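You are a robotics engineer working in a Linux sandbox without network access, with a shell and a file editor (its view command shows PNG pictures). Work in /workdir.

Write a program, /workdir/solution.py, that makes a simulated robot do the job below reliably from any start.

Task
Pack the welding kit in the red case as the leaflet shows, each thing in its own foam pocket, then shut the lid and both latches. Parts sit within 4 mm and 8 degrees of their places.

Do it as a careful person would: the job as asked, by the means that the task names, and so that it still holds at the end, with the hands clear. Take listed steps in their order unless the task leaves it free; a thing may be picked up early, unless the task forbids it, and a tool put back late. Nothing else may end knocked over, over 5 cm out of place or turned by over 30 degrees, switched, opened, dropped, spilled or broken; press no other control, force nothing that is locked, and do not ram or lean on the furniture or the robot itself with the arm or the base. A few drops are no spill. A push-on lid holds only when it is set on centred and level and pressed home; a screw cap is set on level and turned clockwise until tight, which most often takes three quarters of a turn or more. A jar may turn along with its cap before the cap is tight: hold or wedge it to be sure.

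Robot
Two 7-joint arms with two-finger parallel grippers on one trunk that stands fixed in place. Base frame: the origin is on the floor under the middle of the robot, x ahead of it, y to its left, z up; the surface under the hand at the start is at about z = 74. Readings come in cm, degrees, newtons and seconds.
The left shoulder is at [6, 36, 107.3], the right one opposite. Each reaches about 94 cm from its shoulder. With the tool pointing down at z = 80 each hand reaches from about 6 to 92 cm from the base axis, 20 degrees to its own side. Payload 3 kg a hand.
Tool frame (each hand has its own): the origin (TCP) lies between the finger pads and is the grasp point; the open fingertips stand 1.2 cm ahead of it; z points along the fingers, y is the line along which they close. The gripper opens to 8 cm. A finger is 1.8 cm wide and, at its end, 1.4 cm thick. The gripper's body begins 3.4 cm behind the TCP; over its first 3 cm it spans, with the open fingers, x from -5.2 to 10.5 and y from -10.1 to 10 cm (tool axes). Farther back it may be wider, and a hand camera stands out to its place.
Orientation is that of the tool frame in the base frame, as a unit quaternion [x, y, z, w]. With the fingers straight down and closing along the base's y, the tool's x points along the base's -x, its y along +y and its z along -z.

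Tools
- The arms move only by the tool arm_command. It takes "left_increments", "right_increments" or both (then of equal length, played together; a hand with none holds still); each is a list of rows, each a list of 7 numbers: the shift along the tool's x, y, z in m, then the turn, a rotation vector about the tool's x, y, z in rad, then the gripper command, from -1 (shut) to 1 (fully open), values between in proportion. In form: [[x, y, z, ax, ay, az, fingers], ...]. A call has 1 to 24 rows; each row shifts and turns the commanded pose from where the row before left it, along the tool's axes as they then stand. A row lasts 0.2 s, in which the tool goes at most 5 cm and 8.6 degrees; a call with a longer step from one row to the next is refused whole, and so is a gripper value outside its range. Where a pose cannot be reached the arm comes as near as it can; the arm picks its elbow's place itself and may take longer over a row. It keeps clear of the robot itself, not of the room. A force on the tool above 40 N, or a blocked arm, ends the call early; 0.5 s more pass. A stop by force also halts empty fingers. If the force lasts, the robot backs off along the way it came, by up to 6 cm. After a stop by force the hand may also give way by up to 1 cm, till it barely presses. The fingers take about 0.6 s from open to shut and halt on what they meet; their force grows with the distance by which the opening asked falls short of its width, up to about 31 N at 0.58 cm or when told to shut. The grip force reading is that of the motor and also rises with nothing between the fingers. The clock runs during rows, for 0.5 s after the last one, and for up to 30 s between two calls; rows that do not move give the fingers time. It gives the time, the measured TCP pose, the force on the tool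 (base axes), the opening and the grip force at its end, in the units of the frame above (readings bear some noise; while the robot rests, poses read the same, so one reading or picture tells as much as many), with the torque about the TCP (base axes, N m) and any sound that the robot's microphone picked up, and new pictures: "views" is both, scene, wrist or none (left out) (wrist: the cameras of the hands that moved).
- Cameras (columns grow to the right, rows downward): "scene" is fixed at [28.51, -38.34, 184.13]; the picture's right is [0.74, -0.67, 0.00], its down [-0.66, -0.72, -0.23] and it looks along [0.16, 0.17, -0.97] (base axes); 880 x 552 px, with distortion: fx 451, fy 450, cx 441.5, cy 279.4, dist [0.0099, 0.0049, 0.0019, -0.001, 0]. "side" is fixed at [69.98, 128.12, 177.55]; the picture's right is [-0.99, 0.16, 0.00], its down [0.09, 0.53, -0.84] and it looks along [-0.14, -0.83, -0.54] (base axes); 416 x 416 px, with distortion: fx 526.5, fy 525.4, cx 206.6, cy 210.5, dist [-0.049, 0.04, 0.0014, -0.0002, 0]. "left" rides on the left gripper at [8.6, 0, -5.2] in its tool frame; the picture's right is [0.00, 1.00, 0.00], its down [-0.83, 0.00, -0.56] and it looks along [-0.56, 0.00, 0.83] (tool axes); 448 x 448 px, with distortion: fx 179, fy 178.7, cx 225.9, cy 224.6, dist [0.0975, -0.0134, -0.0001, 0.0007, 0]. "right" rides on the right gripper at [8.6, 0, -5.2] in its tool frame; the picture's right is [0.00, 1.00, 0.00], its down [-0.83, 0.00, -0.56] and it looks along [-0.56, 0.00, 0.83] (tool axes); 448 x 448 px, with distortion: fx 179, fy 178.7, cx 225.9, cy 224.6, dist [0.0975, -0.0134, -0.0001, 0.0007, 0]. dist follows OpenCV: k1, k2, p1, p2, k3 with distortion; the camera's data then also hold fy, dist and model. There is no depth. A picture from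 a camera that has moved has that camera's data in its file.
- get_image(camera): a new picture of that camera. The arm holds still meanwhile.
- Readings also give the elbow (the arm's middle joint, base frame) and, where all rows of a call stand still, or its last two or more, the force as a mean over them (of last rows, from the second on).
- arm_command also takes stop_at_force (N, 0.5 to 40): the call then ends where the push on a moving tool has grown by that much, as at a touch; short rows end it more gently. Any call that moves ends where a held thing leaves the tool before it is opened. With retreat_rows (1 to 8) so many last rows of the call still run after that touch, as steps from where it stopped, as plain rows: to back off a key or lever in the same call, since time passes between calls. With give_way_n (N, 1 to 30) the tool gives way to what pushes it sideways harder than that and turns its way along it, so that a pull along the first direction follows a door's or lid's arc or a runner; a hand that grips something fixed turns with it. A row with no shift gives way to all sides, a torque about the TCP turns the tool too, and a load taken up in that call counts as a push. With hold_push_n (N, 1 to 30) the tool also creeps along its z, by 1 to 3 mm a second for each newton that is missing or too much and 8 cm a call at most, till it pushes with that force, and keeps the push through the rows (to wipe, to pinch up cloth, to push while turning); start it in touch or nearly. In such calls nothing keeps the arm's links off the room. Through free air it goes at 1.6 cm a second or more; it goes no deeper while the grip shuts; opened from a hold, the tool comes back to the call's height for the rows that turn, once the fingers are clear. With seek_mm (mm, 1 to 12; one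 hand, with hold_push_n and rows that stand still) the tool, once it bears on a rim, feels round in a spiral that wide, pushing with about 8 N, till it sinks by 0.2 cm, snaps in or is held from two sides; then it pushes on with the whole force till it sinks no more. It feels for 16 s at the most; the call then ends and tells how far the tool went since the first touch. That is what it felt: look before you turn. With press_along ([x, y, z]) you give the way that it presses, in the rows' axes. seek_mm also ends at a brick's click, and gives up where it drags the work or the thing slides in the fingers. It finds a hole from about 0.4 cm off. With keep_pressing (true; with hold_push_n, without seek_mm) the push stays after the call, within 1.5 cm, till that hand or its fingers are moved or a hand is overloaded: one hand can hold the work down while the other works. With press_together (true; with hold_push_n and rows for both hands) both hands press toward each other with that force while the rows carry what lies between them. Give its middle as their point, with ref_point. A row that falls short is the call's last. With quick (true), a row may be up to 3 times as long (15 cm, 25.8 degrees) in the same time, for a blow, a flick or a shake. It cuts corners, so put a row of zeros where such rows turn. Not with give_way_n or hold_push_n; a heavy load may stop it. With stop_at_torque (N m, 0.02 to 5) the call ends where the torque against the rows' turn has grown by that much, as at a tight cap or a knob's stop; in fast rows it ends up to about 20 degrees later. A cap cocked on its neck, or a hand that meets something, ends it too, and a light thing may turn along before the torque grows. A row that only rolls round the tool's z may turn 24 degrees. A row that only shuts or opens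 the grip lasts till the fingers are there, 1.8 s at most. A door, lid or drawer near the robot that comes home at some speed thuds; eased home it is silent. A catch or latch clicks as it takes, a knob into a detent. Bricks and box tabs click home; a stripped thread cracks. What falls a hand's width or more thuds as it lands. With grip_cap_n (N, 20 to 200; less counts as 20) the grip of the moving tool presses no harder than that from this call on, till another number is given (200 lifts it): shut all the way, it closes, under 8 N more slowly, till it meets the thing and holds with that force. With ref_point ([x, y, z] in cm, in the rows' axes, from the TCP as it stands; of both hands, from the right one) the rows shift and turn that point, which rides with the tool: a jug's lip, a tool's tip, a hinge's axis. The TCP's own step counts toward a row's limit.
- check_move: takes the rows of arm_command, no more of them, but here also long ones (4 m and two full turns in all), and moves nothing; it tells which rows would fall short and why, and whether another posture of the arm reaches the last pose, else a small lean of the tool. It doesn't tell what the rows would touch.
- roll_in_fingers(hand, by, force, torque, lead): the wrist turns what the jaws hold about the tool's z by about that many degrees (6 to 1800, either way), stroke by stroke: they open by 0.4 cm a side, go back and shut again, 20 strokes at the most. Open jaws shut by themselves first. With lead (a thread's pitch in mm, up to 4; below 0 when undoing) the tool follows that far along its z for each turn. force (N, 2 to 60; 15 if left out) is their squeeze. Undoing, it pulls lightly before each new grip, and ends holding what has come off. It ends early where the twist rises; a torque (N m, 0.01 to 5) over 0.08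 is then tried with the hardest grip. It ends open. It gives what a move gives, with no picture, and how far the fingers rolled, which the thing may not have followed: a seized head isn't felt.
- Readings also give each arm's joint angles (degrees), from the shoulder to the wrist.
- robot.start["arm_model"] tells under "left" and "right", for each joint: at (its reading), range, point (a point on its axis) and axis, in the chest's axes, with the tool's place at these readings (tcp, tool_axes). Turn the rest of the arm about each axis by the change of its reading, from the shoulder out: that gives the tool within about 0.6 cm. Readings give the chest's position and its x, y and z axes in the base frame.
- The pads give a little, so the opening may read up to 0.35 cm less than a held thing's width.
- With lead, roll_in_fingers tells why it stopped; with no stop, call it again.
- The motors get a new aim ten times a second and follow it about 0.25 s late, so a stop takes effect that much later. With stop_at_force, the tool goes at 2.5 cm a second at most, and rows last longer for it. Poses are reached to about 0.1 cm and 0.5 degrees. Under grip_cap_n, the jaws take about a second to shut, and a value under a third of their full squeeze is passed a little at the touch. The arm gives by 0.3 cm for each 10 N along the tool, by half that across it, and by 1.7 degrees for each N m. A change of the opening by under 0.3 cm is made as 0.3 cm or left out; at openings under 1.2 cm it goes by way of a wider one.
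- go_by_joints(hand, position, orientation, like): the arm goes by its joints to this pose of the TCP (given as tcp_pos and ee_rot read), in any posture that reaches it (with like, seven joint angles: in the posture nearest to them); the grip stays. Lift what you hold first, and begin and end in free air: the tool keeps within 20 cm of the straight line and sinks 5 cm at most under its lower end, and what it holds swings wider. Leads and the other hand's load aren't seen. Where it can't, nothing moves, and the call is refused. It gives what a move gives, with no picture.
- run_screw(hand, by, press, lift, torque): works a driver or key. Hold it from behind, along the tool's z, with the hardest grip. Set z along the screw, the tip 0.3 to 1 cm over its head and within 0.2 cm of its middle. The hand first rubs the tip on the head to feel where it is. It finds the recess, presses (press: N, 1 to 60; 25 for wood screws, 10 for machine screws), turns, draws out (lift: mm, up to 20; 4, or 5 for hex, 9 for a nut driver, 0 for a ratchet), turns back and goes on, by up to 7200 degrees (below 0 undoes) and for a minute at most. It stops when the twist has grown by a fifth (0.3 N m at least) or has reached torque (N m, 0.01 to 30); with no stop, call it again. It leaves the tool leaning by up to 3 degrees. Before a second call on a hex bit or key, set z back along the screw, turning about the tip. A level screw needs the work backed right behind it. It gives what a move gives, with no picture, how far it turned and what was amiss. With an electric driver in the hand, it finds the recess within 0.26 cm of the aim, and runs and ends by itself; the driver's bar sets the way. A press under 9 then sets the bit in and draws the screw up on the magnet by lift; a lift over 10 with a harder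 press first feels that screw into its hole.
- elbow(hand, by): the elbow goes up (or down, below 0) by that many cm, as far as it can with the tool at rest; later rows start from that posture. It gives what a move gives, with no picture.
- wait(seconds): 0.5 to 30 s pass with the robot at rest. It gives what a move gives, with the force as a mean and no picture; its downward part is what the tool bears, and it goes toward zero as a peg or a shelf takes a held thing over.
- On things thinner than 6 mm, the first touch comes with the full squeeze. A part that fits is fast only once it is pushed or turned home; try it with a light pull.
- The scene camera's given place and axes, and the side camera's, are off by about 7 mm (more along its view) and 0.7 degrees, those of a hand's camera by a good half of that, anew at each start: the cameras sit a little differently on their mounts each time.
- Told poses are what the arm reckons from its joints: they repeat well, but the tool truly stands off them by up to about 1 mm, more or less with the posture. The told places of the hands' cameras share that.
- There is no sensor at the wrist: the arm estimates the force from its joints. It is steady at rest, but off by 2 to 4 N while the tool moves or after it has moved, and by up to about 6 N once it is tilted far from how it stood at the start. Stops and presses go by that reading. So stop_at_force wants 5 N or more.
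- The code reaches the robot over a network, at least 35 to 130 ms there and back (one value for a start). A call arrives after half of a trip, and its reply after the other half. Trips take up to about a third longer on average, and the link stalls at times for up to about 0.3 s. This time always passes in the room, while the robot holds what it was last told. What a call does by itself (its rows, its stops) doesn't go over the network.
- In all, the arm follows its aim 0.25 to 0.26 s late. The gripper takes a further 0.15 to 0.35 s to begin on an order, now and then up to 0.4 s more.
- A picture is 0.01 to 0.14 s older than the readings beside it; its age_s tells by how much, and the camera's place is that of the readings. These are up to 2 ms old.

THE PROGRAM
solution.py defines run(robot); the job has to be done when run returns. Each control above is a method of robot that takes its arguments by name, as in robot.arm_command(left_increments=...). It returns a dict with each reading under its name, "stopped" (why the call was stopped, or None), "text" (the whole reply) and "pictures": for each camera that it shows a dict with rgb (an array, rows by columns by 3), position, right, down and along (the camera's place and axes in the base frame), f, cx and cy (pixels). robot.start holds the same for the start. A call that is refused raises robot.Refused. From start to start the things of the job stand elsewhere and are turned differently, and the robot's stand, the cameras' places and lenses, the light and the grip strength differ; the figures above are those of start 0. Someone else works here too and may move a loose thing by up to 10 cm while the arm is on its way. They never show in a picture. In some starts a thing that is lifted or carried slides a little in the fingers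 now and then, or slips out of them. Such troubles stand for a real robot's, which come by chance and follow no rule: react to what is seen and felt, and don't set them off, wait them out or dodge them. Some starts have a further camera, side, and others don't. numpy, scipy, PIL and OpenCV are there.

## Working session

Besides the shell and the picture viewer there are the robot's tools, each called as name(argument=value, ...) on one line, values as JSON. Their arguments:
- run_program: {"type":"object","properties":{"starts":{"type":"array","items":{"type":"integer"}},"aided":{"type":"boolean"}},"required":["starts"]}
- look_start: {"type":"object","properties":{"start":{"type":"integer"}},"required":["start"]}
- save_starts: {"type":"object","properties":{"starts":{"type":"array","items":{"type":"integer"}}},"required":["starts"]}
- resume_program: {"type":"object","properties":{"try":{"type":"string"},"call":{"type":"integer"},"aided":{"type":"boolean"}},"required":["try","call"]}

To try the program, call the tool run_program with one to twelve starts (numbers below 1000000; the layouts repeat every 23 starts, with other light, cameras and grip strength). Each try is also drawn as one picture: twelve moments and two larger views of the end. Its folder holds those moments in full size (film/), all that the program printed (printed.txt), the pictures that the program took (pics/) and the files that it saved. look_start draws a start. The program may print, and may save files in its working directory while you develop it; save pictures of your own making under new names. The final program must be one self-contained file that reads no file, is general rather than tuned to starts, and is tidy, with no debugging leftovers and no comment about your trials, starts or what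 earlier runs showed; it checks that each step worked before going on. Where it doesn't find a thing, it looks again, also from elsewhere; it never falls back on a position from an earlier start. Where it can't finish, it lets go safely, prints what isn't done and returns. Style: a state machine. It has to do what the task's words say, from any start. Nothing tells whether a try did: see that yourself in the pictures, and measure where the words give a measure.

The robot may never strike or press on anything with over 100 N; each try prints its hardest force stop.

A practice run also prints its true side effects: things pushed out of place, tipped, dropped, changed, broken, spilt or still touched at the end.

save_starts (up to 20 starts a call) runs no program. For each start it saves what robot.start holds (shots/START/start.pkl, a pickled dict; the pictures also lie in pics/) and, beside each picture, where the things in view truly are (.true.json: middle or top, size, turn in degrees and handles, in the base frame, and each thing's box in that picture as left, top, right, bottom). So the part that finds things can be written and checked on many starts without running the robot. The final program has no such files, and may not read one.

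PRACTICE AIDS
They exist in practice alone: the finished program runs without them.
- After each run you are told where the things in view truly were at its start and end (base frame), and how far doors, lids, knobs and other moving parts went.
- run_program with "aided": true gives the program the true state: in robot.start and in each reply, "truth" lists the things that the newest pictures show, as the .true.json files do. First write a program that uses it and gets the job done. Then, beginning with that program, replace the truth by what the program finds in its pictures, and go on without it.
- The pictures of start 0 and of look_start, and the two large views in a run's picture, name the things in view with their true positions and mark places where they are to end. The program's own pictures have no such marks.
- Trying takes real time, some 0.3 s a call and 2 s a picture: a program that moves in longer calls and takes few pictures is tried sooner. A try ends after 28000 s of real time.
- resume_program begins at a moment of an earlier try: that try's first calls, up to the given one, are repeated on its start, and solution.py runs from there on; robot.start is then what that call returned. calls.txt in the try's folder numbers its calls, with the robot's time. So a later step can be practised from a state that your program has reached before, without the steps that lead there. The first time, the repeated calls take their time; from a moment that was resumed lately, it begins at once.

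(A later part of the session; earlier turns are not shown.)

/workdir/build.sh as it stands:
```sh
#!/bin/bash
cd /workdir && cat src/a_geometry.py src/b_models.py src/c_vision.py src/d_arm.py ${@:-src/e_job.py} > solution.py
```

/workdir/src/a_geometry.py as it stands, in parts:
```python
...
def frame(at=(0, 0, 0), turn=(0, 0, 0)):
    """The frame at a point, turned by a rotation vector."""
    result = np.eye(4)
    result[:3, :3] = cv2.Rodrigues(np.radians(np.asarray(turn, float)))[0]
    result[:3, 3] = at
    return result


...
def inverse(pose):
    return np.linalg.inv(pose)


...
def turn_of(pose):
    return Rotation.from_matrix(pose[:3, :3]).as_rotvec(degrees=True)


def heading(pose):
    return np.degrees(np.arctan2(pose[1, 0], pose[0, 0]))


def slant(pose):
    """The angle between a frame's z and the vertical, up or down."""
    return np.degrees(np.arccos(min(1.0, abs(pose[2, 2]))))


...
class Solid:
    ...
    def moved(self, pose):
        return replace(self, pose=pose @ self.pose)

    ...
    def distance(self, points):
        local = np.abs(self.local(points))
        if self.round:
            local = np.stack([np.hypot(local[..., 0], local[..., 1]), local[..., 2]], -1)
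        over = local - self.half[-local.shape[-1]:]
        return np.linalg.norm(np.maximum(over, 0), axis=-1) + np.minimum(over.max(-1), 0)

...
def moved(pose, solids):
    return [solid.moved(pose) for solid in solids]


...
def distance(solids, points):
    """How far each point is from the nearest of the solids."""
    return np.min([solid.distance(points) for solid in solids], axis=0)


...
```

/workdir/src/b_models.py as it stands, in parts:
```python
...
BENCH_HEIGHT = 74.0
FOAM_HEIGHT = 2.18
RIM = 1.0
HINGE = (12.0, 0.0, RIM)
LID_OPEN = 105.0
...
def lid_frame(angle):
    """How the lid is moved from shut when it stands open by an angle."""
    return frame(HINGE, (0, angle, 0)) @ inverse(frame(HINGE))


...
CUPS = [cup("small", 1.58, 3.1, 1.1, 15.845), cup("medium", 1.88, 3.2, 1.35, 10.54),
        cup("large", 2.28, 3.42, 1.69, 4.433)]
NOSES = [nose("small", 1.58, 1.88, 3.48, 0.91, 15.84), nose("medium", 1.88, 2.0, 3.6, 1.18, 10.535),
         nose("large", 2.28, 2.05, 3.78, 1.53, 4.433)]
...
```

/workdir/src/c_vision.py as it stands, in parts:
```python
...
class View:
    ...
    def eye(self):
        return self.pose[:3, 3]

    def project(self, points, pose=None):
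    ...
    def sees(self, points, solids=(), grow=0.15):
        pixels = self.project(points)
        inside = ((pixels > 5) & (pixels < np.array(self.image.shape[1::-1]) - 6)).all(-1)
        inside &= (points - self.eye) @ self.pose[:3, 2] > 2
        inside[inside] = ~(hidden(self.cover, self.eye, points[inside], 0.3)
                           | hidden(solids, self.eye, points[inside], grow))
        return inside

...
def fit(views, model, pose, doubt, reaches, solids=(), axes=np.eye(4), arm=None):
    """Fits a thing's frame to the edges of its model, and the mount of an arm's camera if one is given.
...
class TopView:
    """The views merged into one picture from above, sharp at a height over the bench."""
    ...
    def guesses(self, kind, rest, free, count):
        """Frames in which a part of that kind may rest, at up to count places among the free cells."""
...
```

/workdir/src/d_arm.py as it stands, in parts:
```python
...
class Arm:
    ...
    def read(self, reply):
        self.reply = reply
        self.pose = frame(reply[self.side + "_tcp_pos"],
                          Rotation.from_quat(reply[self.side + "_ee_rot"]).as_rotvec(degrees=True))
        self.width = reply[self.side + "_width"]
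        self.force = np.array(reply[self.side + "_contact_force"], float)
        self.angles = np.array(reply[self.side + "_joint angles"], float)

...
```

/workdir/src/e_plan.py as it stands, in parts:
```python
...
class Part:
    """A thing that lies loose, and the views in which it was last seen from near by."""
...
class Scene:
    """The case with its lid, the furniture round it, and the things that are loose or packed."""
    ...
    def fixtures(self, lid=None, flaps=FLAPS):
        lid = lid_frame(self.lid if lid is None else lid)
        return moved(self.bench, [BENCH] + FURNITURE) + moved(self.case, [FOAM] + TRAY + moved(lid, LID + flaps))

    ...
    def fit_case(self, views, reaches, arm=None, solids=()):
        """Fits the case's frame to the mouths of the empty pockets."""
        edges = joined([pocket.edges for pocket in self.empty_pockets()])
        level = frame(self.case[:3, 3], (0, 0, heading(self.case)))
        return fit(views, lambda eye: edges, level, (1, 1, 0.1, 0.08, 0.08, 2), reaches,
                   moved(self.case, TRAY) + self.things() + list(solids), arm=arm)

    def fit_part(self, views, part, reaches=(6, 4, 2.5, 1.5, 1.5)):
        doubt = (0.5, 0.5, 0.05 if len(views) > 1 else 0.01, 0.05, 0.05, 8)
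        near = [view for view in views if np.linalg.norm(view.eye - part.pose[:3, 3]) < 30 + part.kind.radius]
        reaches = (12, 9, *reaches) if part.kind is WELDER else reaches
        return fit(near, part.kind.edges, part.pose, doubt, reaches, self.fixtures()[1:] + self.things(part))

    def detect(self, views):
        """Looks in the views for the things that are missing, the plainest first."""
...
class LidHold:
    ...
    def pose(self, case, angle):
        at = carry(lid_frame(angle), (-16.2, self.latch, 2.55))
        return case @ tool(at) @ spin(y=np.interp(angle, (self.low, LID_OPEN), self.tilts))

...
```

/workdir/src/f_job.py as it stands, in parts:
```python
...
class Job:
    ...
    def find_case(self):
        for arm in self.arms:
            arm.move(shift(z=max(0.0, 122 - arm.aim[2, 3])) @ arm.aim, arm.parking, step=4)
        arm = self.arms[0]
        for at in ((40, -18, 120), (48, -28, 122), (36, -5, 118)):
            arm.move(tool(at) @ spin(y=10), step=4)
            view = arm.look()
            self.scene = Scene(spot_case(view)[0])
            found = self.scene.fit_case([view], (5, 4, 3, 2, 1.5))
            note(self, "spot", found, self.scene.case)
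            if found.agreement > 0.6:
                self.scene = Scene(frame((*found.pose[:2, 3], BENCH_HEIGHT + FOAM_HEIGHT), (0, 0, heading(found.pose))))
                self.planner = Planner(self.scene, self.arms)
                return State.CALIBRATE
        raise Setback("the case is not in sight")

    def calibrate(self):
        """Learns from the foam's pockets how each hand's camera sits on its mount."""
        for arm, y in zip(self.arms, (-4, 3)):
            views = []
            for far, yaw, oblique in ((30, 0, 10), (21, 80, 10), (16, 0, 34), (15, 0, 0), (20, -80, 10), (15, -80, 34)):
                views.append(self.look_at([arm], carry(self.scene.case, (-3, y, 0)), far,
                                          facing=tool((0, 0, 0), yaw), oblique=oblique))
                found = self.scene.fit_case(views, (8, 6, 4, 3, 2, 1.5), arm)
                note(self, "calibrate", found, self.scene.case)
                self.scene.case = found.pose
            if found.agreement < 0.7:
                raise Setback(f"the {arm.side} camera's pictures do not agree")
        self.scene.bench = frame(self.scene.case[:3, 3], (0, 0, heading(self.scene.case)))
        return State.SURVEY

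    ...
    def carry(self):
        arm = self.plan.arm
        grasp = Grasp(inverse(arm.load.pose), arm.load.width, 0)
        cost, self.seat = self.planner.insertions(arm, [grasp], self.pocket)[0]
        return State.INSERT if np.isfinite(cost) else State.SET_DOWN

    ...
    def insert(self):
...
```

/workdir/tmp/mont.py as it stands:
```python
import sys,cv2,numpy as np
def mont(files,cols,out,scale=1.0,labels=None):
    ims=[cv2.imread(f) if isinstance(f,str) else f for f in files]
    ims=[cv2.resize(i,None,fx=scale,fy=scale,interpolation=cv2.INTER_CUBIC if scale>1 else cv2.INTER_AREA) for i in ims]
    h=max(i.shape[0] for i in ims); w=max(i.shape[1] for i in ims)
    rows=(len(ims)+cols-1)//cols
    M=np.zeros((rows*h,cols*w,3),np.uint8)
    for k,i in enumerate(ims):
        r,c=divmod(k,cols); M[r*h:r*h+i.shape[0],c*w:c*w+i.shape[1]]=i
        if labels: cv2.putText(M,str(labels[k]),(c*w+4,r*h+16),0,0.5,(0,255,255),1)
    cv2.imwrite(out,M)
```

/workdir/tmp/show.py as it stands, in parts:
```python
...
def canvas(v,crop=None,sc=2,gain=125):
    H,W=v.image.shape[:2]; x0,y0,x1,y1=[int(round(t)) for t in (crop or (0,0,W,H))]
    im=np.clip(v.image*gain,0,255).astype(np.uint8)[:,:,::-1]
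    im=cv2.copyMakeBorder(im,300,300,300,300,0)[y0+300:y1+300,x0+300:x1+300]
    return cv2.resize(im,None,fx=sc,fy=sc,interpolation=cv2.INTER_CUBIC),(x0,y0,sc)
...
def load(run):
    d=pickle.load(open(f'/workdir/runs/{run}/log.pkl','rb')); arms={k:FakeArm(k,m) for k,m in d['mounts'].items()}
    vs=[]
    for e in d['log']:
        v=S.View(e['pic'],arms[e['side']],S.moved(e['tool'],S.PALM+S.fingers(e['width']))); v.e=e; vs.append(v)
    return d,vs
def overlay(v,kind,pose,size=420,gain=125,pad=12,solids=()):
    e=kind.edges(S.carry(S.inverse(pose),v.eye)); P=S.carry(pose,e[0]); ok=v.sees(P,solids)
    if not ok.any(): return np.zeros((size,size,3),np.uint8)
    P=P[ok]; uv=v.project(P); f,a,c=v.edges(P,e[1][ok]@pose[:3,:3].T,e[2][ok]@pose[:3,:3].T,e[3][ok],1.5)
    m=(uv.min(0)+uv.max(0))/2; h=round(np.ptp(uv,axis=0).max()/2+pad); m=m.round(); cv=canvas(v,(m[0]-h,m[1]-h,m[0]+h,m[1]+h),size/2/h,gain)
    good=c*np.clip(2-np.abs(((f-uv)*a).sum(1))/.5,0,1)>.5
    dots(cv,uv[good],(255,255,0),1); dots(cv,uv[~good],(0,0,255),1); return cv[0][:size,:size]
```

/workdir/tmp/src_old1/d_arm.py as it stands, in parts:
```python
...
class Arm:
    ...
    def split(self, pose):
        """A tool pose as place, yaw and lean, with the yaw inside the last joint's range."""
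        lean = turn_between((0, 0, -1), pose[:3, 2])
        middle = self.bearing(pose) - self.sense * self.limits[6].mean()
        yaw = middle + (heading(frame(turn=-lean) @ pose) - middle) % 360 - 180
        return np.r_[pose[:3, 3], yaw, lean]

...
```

View /workdir/runs/013_start12/film.png

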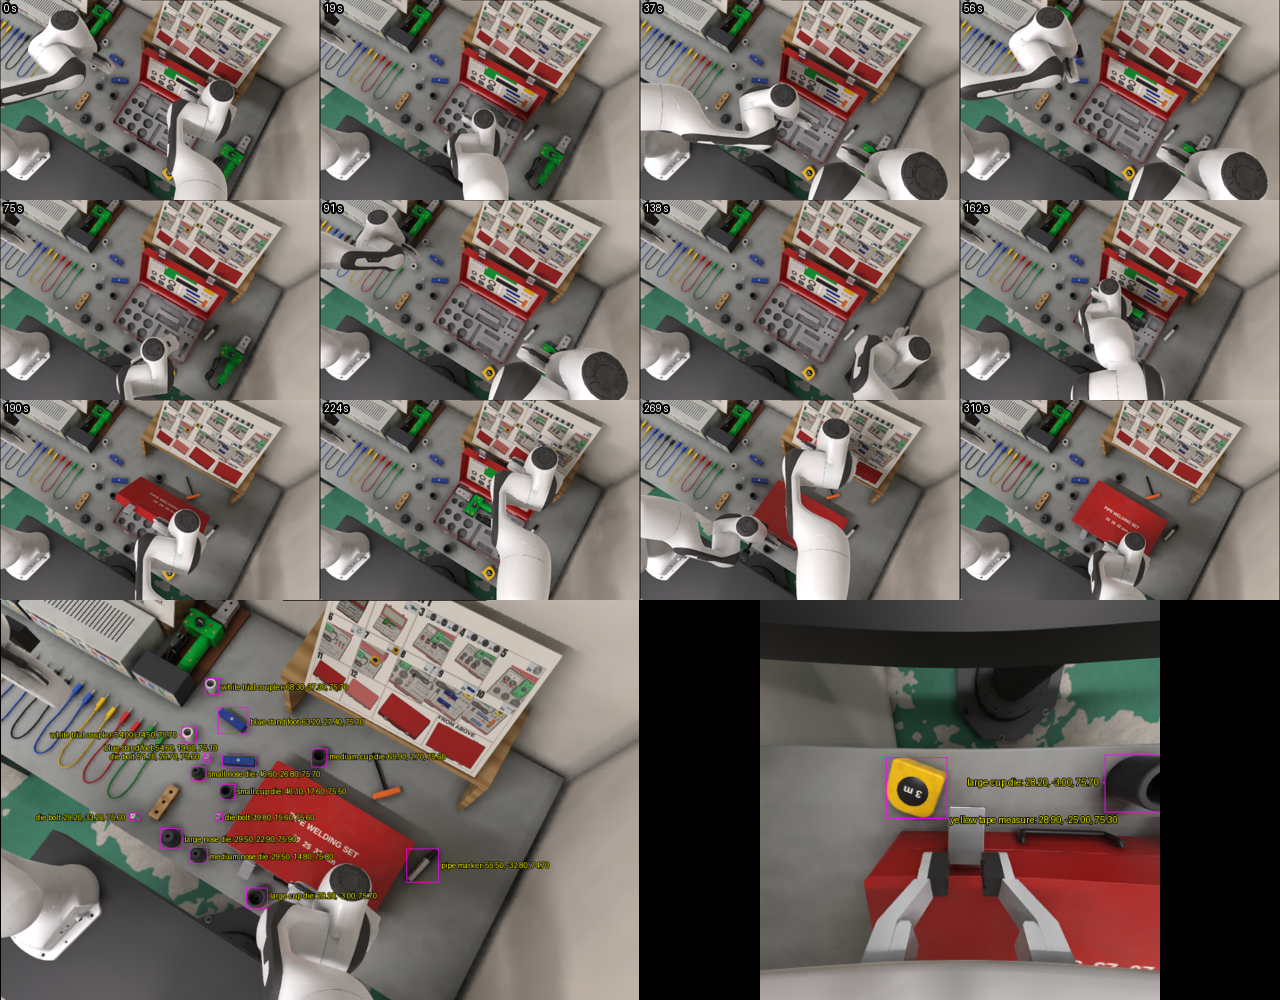

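```bash
cd /workdir; cat tmp/plotlay.py | head -30; cat tmp/f1.txt tmp/f2.txt | sed 's/ h0\.[0-9]//g; s/ [0-3]s / /g'; cat tmp/why.py
```

```text
import sys; sys.path.insert(0,'tmp')
from show import *
L=pickle.load(open('tmp/layouts.pkl','rb'))
col={'weld':(0,160,0),'cup':(0,0,0),'nose':(120,0,120),'coupler':(150,150,150),'bolt':(0,0,255),'tape':(0,200,230),'marker':(200,200,0),'foot':(255,0,0),'key':(0,120,255)}
ims=[]
for k,l in L.items():
    im=np.full((280,400,3),255,np.uint8); s=3.3
    P=lambda p:(int(235-p[1]*s),int(170-p[0]*s))
    def rect(x0,x1,y0,y1,c): cv2.rectangle(im,P((x0,y0)),P((x1,y1)),c,1)
    rect(-11.7,11.7,-19.2,19.2,(0,0,255)); rect(12,22,-19.2,19.2,(200,200,255)); rect(26.2,47.6,-25.5,25.5,(80,130,170)); rect(-21.6,47.6,-45.7,70,(200,200,200))
    inv=S.inverse(l['case'])
    for sy in (36,-36): cv2.drawMarker(im,(P(S.carry(inv,(6,sy,0)))[0],270),(0,0,0),cv2.MARKER_TRIANGLE_UP,10)
    for t in l['things']:
        p=S.carry(inv,t['centre']); c=[v for n,v in col.items() if n in t['name']][0]
        b=cv2.boxPoints(((p[0],p[1]),tuple(t['size'][:2]),t['yaw']))
        if any(n in t['name'] for n in('die','coupler')): cv2.circle(im,P(p),int(t['size'][0]/2*s),c,-1)
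        else: cv2.polylines(im,[np.array([P(q) for q in b])],True,c,2)
    cv2.putText(im,f"{k} {l['case'][:2,3].round(0)} n{len(l['things'])}",(3,14),0,.5,(0,0,0))
    ims.append(im)
mont(ims,5,'tmp/m2.png',.95)
L0 holds r-11(15, -10)20 l11(0, -10)12 shut r11(0, -10) l11(0, -10) | medcup(21,27):l t8 | tapmea(-16,-24):r t22 RELAY | !!stafoo(16,16,-110) 24
L1 holds r-11(0, -10)12 l11(0, -25)12 shut r-11(0, -10) | !!medcup(24,11,89) | stafoo(8,44):l t15 | !!stafoo(26,-9,106) 19
L2 holds r-11(0, -10)12 l11(0, -25)12 shut r-11(0, -10) l11(0, -25) | larcup(15,24):l t15 | bol(13,44):l t28 | !!key(24,-27,104) 20
L3 holds r-11(0, -10)12 l11(0, -10)12 shut r-11(0, -10) l11(0, -10) | medcup(18,21):l lid | !!cou(24,27,-172) | bol(-7,52):l t8 | !!tapmea(28,-13,-50) | !!stafoo(28,6,-74) 19
L4 holds r-11(0, -10)12 l11(0, -10)12 shut r-11(0, -10) l-11(0, -55) | !!mar(31,-4,42) 18
L5 holds r-11(15, -10)12 l11(0, -10)12 shut r11(0, -10) l11(0, -10) | tapmea(-17,-24):l t8 | !!mar(26,-9,-145) | stafoo(19,18):l lid RELAY 5s 23
L6 holds r-11(0, -10)12 l11(0, -10)12 shut r-11(0, -10) l-11(0, -55) | bol(-13,44):l t8 | tapmea(-18,-20):r t15 | !!mar(-5,-22,92) | stafoo(19,14):l lid RELAY 4s | stafoo(25,32):l t8 23
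L7 holds r-11(15, -10)12 l11(0, -10)12 shut r11(0, -10) l11(0, -10) | larcup(19,13):l lid | cou(-16,43):r t8 | bol(12,22):l t8 | tapmea(-13,-29):l t22 | !!mar(35,-9,-16) | stafoo(11,49):l t34 19
L8 holds r-11(0, -10)12 l11(0, -25)12 shut r-11(0, -10) | medcup(17,22):l lid | stafoo(23,30):l lid t22 RELAY 19
L9 holds r11(0, -10)12 l11(0, -10)12 shut r11(0, -10) l11(0, -10) | cou(-16,46):r t22 | tapmea(-7,-34):r t15 | stafoo(21,44):l t15 | stafoo(24,23):l t22 18
L10 holds r-11(0, -10)12 l11(0, -10)12 shut r-11(0, -10) l11(0, -10) | mednos(18,19):l lid t8 | bol(-11,50):l t8 | tapmea(22,-33):r RELAY | !!mar(29,-16,-125) | !!stafoo(27,16,-28) 20
L11 holds r-11(0, -10)12 l11(0, -25)12 shut r-11(0, -10) | stafoo(23,12):r lid t8 16
L12 holds r-11(15, -10)12 l11(0, -10)12 shut l-11(0, -25) | medcup(19,12):l lid | cou(22,46):l t15 | bol(-17,42):r t8 17
L13 holds r-11(15, -10)20 l11(0, -25)12 shut l11(0, -25) | !!smacup(29,18,-20) | larnos(29,29):l t22 | cou(20,22):r lid | !!mar(25,-15,-161) | stafoo(27,0):r lid t28 s-55 25
L14 holds r-11(15, -10)12 l11(0, -10)12 shut l-11(0, -25) | larcup(-20,46):r t22 | !!mar(-4,-21,-84) | !!stafoo(28,18,130) 22
L15 holds r-11(0, -10)12 l11(0, -10)12 shut r-11(0, -10) l11(0, -10) | smanos(17,45):l t15 | bol(6,44):l t8 | !!stafoo(29,15,-80) 16
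L16 holds r-11(15, -10)12 l11(0, -10)12 shut r11(0, -10) l11(0, -10) | bol(18,40):l t8 | tapmea(-18,-17):r t22 | mar(22,-16):r lid s-20 4s | !!stafoo(28,15,131) 23
L17 holds r-11(15, -10)12 l11(0, -10)12 shut r11(0, -10) l11(0, -10) | mednos(-17,45):r t15 | bol(17,45):l t15 | !!stafoo(24,-1,106) | stafoo(22,10):l lid | !!key(34,-30,168) 21
L18 holds r-11(15, -10)12 l11(0, -25)12 shut r11(0, -10) l11(0, -25) | larnos(15,24):l t8 | bol(21,21):l lid t28 16
L19 holds r-11(15, -10)12 l11(0, -10)12 shut l-11(0, -55) | cou(17,22):l lid | !!bol(25,25,38) | tapmea(-15,-24):r t8 | !!mar(24,-11,6) | stafoo(18,40):l s40 | stafoo(24,10):r lid t46 24
L20 holds r-11(30, -10)30 l11(0, -25)12 shut l11(0, -25) | !!medcup(21,16,80) | bol(-17,-1):r t34 | tapmea(-18,-16):r t28 RELAY | !!mar(25,-12,-20) | !!stafoo(21,7,-148) 24
L21 holds r-11(0, -10)12 l11(0, -10)12 shut r-11(0, -10) l11(0, -10) | !!medcup(24,24,174) 15
L22 holds r-11(0, -10)12 l11(0, -25)12 shut r-11(0, -10) l11(0, -25) | medcup(27,36):l t8 | larcup(22,22):l lid t8 | bol(9,38):r t8 | bol(15,25):r t8 | mar(25,-8):r lid t8 s20 | !!stafoo(18,11,-24) 25
from feas import *
def why(arm,pose,solids,opening):
    an,ok=arm.postures([pose])
    if not ok[0]:
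        bad=[f"j{i+1}={a:.0f}" for i,a in enumerate(an[0]) if not arm.limits[i,0]<=a<=arm.limits[i,1]]; return -9,'reach '+' '.join(bad)
    m,r=arm.links(an); res=[]
    for s in solids:
        d=s.distance(m[0])-r-arm.ELBOW_PLAY; res.append((d.min(),f'link{d.argmin()}',s))
        for nm,(p,pad) in zip(('fing','palm','cam','wrist'),[(S.cloud(S.fingers(opening),.5),0)]+arm.BODY): res.append((s.distance(S.carry(pose,p)).min()-pad,nm,s))
    d,nm,s=min(res,key=lambda x:x[0]); return d,f"{nm} vs {S.carry(S.inverse(SC[0].case),s.pose[:3,3]).round()}"
SC=[None]
def go(k,name,at,n=4,tilts=range(-40,41,10)):
    sc,arms,pl=setup(k); SC[0]=sc
    p=min([p for p in sc.loose if name in p.kind.name],key=lambda p:np.linalg.norm(S.carry(S.inverse(sc.case),p.pose[:3,3])[:2]-at))
    sc.loose=[q for q in sc.loose if S.KIT.index(q.kind)>=S.KIT.index(p.kind)]
    print('L',k,name,S.carry(S.inverse(sc.case),p.pose[:3,3]),round(S.heading(p.pose)))
    for hold in [None]+pl.lid_holds():
        for arm in ([pl.other(hold.arm)] if hold else arms):
            so=pl.obstacles(arm,hold,p); G=S.grasps(p.kind,tilts); P=np.array([g.on(p.pose) for g in G]); op=G[0].width+.6
            r=arm.room(P,so,op); o=np.argsort(-r)[:n]
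            print('  ',arm.side,'lid' if hold else '   ',' | '.join(f"y{yaw(P[i]):.0f} t{S.slant(P[i]):.0f} {why(arm,P[i],so,op)[0]:.1f} {why(arm,P[i],so,op)[1]}" for i in o))
if __name__=='__main__':
    go(7,'small nose',(1,42),2,(0,))
    for a in [(0,'foot',(16,16)),(22,'foot',(18,11)),(1,'medium cup',(24,11)),(6,'marker',(-5,-22)),(14,'marker',(-4,-21)),(3,'coupler',(24,27)),(19,'bolt',(25,25)),(13,'small cup',(29,18))]: go(*a,n=2)
```

```bash
cd /workdir; python3 - <<'E'
import re
p='src/e_plan.py'; s=open(p).read()
s=s.replace('''        level = frame(self.case[:3, 3], (0, 0, heading(self.case)))
        return fit(views, lambda eye: edges, level, (1, 1, 0.1, 0.08, 0.08, 2), reaches,
''','''        doubt = (1, 1, 0.003, 0.02, 0.02, 2) if arm else (1, 1, 0.08, 0.08, 0.08, 2)
        return fit(views, lambda eye: edges, level(self.case, FOAM_TOP), doubt, reaches,
''')
open(p,'w').write(s)
p='src/a_geometry.py'; s=open(p).read()
s=s.replace('''def slant(pose):''','''def level(pose, height):
    """The frame set upright at a height."""
    return frame((*pose[:2, 3], height), (0, 0, heading(pose)))


def slant(pose):''')
open(p,'w').write(s)
p='src/b_models.py'; s=open(p).read()
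s=s.replace('''FOAM_HEIGHT = 2.18
''','''FOAM_HEIGHT = 2.18
FOAM_TOP = BENCH_HEIGHT + FOAM_HEIGHT
''')
open(p,'w').write(s)
p='src/f_job.py'; s=open(p).read()
s=s.replace("Scene(frame((*found.pose[:2, 3], BENCH_HEIGHT + FOAM_HEIGHT), (0, 0, heading(found.pose))))","Scene(level(found.pose, FOAM_TOP))")
s=s.replace("self.scene.bench = frame(self.scene.case[:3, 3], (0, 0, heading(self.scene.case)))","self.scene.bench = level(self.scene.case, FOAM_TOP)")
open(p,'w').write(s)
E
./build.sh src/e_plan.py src/f_job.py dev/debug.py
cat > tmp/t13.py <<'E'
import sys; sys.path.insert(0,'/workdir/tmp')
from show import *
import time
np.set_printoptions(suppress=True,precision=2,linewidth=170)
d,vs=load('013_start12'); sc=S.Scene(S.level(d['case'],S.FOAM_TOP))
for grp in (vs[1:7],vs[7:13]):
    arm=grp[0].arm; arm.mount=np.eye(4)
    for k in range(1,7):
        f=sc.fit_case(grp[:k],(8,6,4,3,2,1.5),arm); sc.case=f.pose
    print(f.agreement,f.pose[:3,3],S.heading(f.pose),arm.mount[:3,3],S.turn_of(arm.mount))
sc.bench=S.level(sc.case,S.FOAM_TOP)
t=time.time(); sc.detect(vs[13:26]); print(time.time()-t)
truth={(t['name'],tuple(t['centre'])):t for v in vs[:26] for t in v.e['truth'] or []}
for p in sc.loose:
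    tt=min(truth.values(),key=lambda t:np.linalg.norm(np.array(t['centre'][:2])-p.pose[:2,3]))
    print(p.kind.name,S.carry(S.inverse(sc.bench),p.pose[:3,3]),tt['name'],p.pose[:2,3]-tt['centre'][:2])
print([(t['name'],S.carry(S.inverse(sc.bench),t['centre']).round()) for t in truth.values()])
top=S.TopView(vs[13:26],sc.bench,1.3,S.moved(sc.bench,S.FURNITURE)+S.moved(sc.case,S.TRAY+S.moved(S.lid_frame(105),S.LID)))
im=np.clip(np.exp(top.light)*110,0,255).astype(np.uint8)*top.seen
cv2.imwrite('tmp/a.png',cv2.resize(im.T[::-1,::-1],None,fx=2,fy=2))
E
python3 tmp/t13.py
```

```text
0.9834720615861346 [46.65 -9.04 76.18] 0.17097293470358488 [-0.18 -0.06  0.16] [-0.31  0.18 -0.28]
0.9819160877235007 [46.54 -9.13 76.18] -0.07893540368307733 [-0.62  0.19 -0.96] [-0.4   0.18 -0.05]
24.15239930152893
welder [  1.54 -36.1   -2.15] finished welder with tied flex [ 0.12 -0.13]
wooden block [-10.55  38.53  -2.16] die bolt [ 6.84 -3.78]
tape measure [-17.52 -15.85  -2.16] yellow tape measure [0.09 0.04]
stand foot [ 8.03 28.71 -2.18] blue stand foot [ 0.01 -0.03]
stand foot [16.59 36.46 -2.15] blue stand foot [-0.02 -0.09]
coupler [ 7.38 43.61 -2.28] white trial coupler [-0.03 -0.03]
coupler [21.67 46.37 -2.26] white trial coupler [-0.03 -0.08]
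small nose die [ 0.   35.84 -2.19] small nose die [-0.01 -0.09]
medium nose die [-17.02  23.85  -2.12] medium nose die [ 0.05 -0.06]
large nose die [-17.05  31.87  -2.25] large nose die [ 0.03 -0.13]
bolt [-17.34  42.23  -2.21] die bolt [ 0.06 -0.07]
bolt [ 4.52 35.81 -2.24] die bolt [ 0.   -0.03]
bolt [-6.76 24.65 -2.09] die bolt [ 0.01 -0.07]
[('finished welder with tied flex', array([  1., -36.,   1.])), ('small cup die', array([-0., 27., -1.])), ('small nose die', array([ 0., 36., -0.])), ('medium cup die', array([19., 12., -1.])), ('medium nose die', array([-17.,  24.,  -0.])), ('large cup die', array([-18.,   6.,  -0.])), ('large nose die', array([-17.,  32.,  -0.])), ('die bolt', array([-7., 25., -1.])), ('die bolt', array([ 5., 36., -1.])), ('die bolt', array([-17.,  42.,  -1.])), ('white trial coupler', array([22., 46., -0.])), ('white trial coupler', array([ 7., 44., -0.])), ('blue stand foot', array([ 8., 29., -1.])), ('blue stand foot', array([17., 37., -1.])), ('yellow tape measure', array([-18., -16.,  -1.])), ('pipe marker', array([  9., -24.,  -1.]))]
```

View /workdir/tmp/a.png

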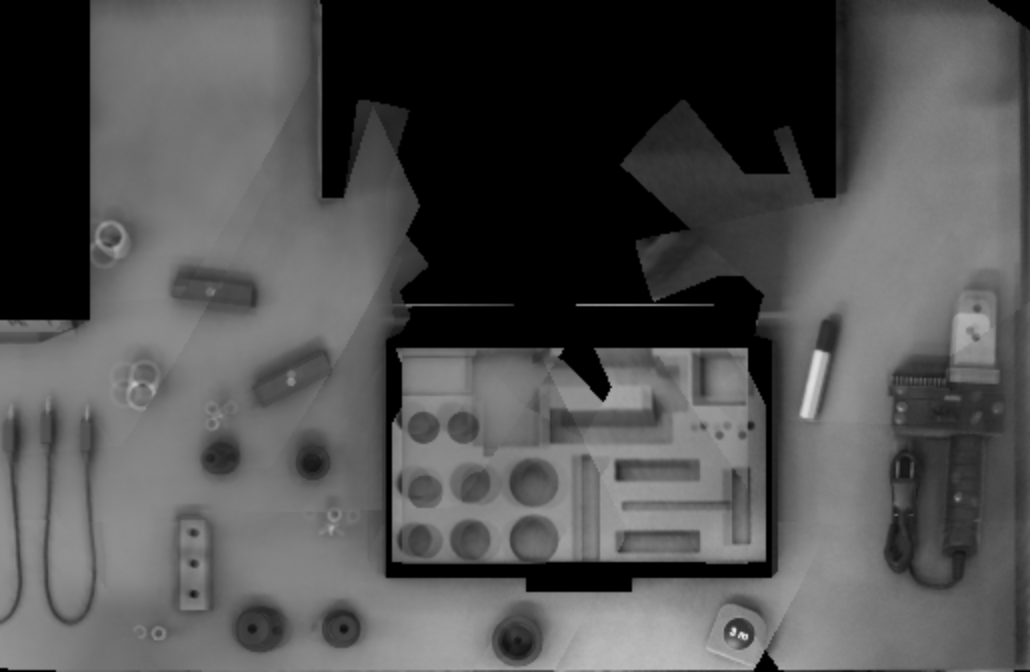

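```bash
cd /workdir; cat > tmp/t14.py <<'E'
exec(open('/workdir/tmp/t13.py').read().split("t=time.time()")[0])
V=vs[13:26]; ims=[]
for kind,uv,yaw in [(S.CUPS[0],(-0.5,26.7),0),(S.CUPS[2],(-18.4,6.1),0),(S.MARKER,(8.9,-23.7),-102),(S.NOSES[0],(0,35.8),0)]:
    pose=sc.bench@S.frame((*uv,-2.18),(0,0,yaw))
    for kd in ([kind] if kind is S.MARKER else S.CUPS+S.NOSES):
        f=sc.fit_part(V,S.Part(kd,pose),(5,3,1.5)); print(kind.name,'as',kd.name,round(f.agreement,2),f.count,S.carry(S.inverse(sc.bench),f.pose[:3,3]),round(S.heading(f.pose)))
    f=sc.fit_part(V,S.Part(kind,pose),(5,3,1.5))
    near=sorted([v for v in V if v.sees(f.pose[None,:3,3]+(0,0,2),sc.fixtures()[1:])[0]],key=lambda v:np.linalg.norm(v.eye-f.pose[:3,3]))[:4]
    ims+=[overlay(v,kind,f.pose,300) for v in near]+[np.zeros((300,300,3),np.uint8)]*(4-len(near))
mont(ims,4,'tmp/m.png',1)
solids=S.moved(sc.bench,S.FURNITURE)+S.moved(sc.case,S.TRAY+S.moved(S.lid_frame(105),S.LID))
top=S.TopView(V,sc.bench,1.3,solids)
low = top.points[top.seen] * (1, 1, 0) + (0, 0, 75.5); free=top.seen.copy(); free[top.seen]=S.distance(S.moved(sc.case,[S.FOAM]),low)>.8
for kd in (S.CUPS[0],S.CUPS[2],S.MARKER):
    print(kd.name,[tuple(S.carry(S.inverse(sc.bench),p[:3,3])[:2].round(1).tolist())+(round(S.heading(p)),) for p in top.guesses(kd,np.eye(4),free,12)])
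E
python3 tmp/t14.py
```

```text
0.9834720615861346 [46.65 -9.04 76.18] 0.17097293470358488 [-0.18 -0.06  0.16] [-0.31  0.18 -0.28]
0.9819160877235007 [46.54 -9.13 76.18] -0.07893540368307733 [-0.62  0.19 -0.96] [-0.4   0.18 -0.05]
small cup die as small cup die 0.89 242 [-0.4  26.65 -2.16] 2
small cup die as medium cup die 0.16 247 [-0.36 26.7  -2.19] 2
small cup die as large cup die 0.12 357 [-0.49 26.72 -2.19] 2
small cup die as small nose die 0.47 197 [-0.42 26.68 -2.14] 0
small cup die as medium nose die 0.15 188 [-0.39 26.67 -2.22] 3
small cup die as large nose die 0.2 272 [-0.51 26.58 -2.12] 11
large cup die as small cup die 0.21 213 [-18.35   6.2   -2.12] -5
large cup die as medium cup die 0.3 216 [-18.61   6.19  -2.23] -4
large cup die as large cup die 0.73 211 [-18.19   6.13  -2.17] 0
large cup die as small nose die 0.16 172 [-18.51   6.21  -2.18] -6
large cup die as medium nose die 0.37 170 [-18.2    6.15  -2.35] -4
large cup die as large nose die 0.33 166 [-18.31   5.99  -2.16] 1
marker as marker 0.45 241 [  9.07 -23.67  -2.17] -104
small nose die as small cup die 0.51 544 [ 0.01 35.83 -2.17] -1
small nose die as medium cup die 0.13 533 [ 0.04 35.74 -2.26] 2
small nose die as large cup die 0.13 503 [-0.1  35.85 -2.15] -1
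small nose die as small nose die 0.9 413 [ 0.   35.84 -2.19] 1
small nose die as medium nose die 0.12 393 [-0.02 35.82 -2.24] 10
small nose die as large nose die 0.22 373 [ 0.02 35.75 -2.16] 6
small cup die [(-17.6, -16.0, 0), (-18.2, 6.2, 0), (13.6, 17.4, 0), (-8.2, -32.4, 0), (12.4, -24.4, 0), (-0.0, 35.6, 0), (-9.8, -32.2, 0), (28.0, 23.0, 0), (-16.8, 23.4, 0), (-0.6, -32.8, 0), (-16.2, 31.6, 0), (-17.8, 31.6, 0)]
large cup die [(-17.0, 32.0, 0), (-17.4, 6.0, 0), (13.8, -18.0, 0), (28.4, 22.2, 0), (-16.6, -16.8, 0), (-0.2, -34.4, 0), (2.2, 57.8, 0), (14.0, 18.4, 0), (18.2, -9.4, 0), (8.8, -38.4, 0), (3.0, 54.2, 0), (-18.0, -14.8, 0)]
marker [(9.0, -24.0, -110), (11.4, -20.4, -20), (-21.2, 4.4, 50), (-21.2, 4.4, -50), (-21.0, -16.0, -100), (1.2, -36.2, -90), (-14.2, -17.4, 80), (15.4, 14.4, 40), (-21.0, 7.8, 130), (-21.0, 7.8, 110), (-21.0, 7.8, -140), (-21.0, 7.8, -110), (-19.6, 9.4, -170), (-6.8, -38.2, 90), (-15.0, -19.8, 80), (12.0, 21.0, -170)]
```

View /workdir/tmp/m.png

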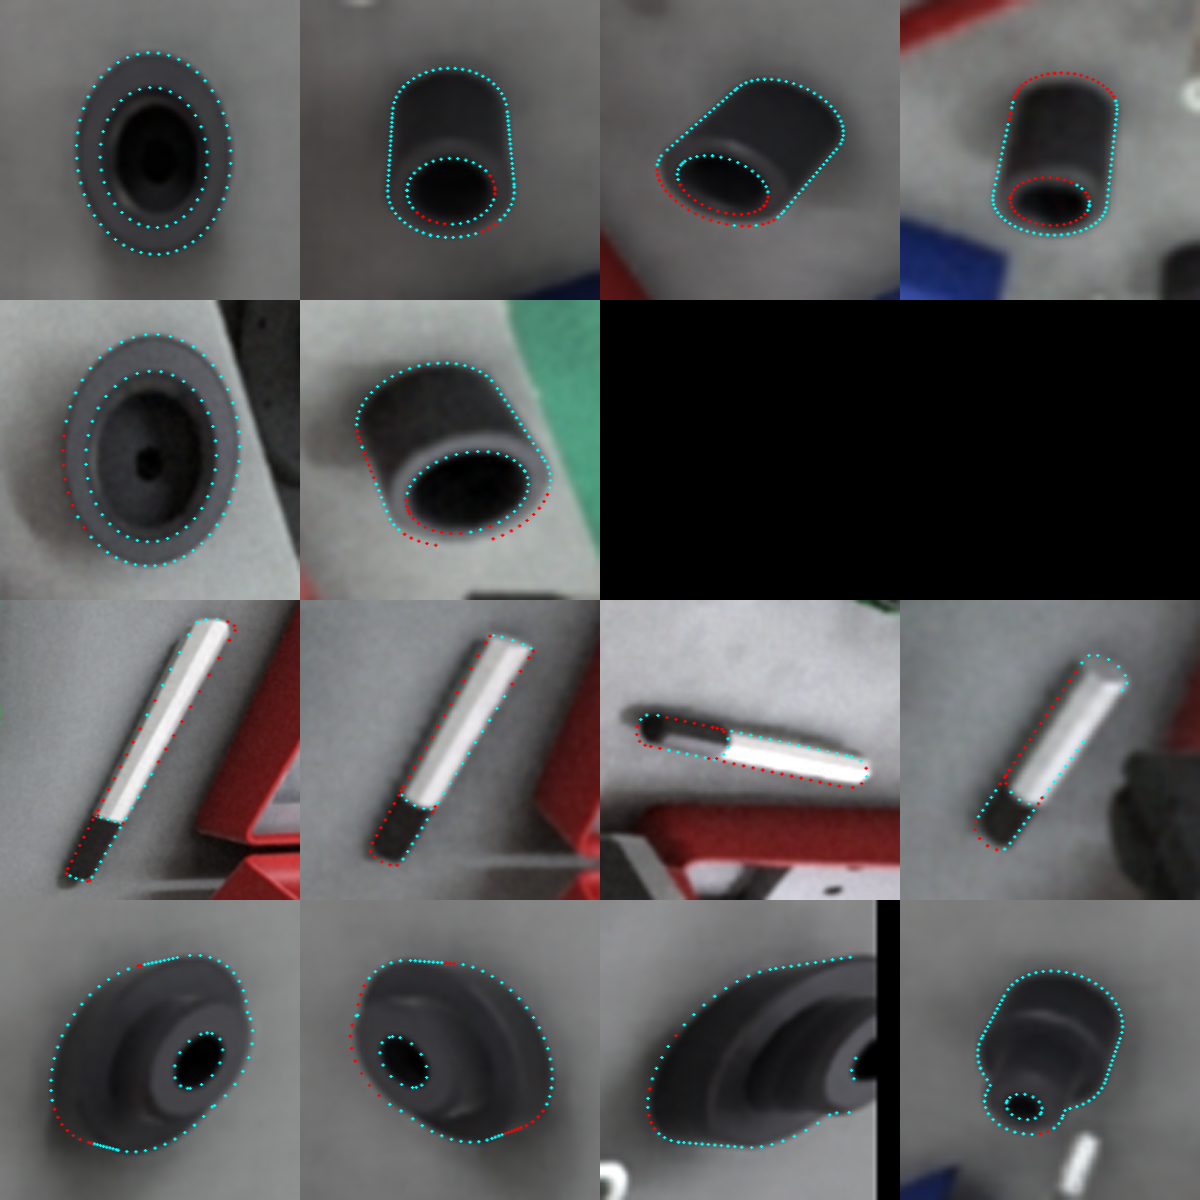

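```bash
cd /workdir; python3 - <<'E'
import pickle,collections
L=pickle.load(open('tmp/layouts.pkl','rb'))
d=collections.defaultdict(set)
for l in L.values():
    for t in l['things']: d[t['name']].add((tuple(t['size']),t['centre'][2]))
for k,v in d.items(): print(k,sorted(v)[:6])
print(L[0]['things'][0])
E
cat > tmp/t15.py <<'E'
import sys; sys.path.insert(0,'/workdir/tmp')
from show import *
ims=[]
for run in ('010_start12','010_start20','012_start3','012_start12','013_start12'):
    try: d,vs=load(run)
    except Exception as e: print(run,e); continue
    tr=[t for v in vs for t in v.e['truth'] or [] if 'marker' in t['name']]
    if not tr: continue
    c=np.array(tr[0]['centre'])
    near=sorted([v for v in vs if v.sees(c[None])[0]],key=lambda v:np.linalg.norm(v.eye-c))[:3]
    for v in near:
        m=v.project(c[None])[0]; h=int(179*6.5/np.linalg.norm(v.eye-c))+8
        ims.append(cv2.resize(canvas(v,(m[0]-h,m[1]-h,m[0]+h,m[1]+h),4,110)[0],(400,400)))
mont(ims,3,'tmp/m.png',1)
E
python3 tmp/t15.py
```

```text
finished welder with tied flex [((29.2, 10.4, 5.8), 76.9)]
small cup die [((3.2, 3.2, 3.1), 75.5)]
small nose die [((3.2, 3.2, 3.5), 75.7)]
medium cup die [((3.8, 3.8, 3.2), 75.6)]
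medium nose die [((3.8, 3.8, 3.6), 75.8)]
large cup die [((4.6, 4.6, 3.4), 75.7)]
large nose die [((4.6, 4.6, 3.8), 75.9)]
die bolt [((1.3, 1.3, 3.3), 75.6)]
white trial coupler [((2.9, 2.9, 3.4), 75.7)]
blue stand foot [((8.0, 2.0, 2.2), 75.1)]
yellow tape measure [((5.0, 5.0, 2.6), 75.3)]
pipe marker [((1.5, 10.0, 1.5), 74.7)]
orange die key [((12.0, 7.2, 1.6), 74.8)]
{'name': 'finished welder with tied flex', 'centre': [44.7, -55.5, 76.9], 'size': [29.2, 10.4, 5.8], 'yaw': 179.0, 'tilt': 0, 'foot_top_z': [74.0, 79.9]}
```

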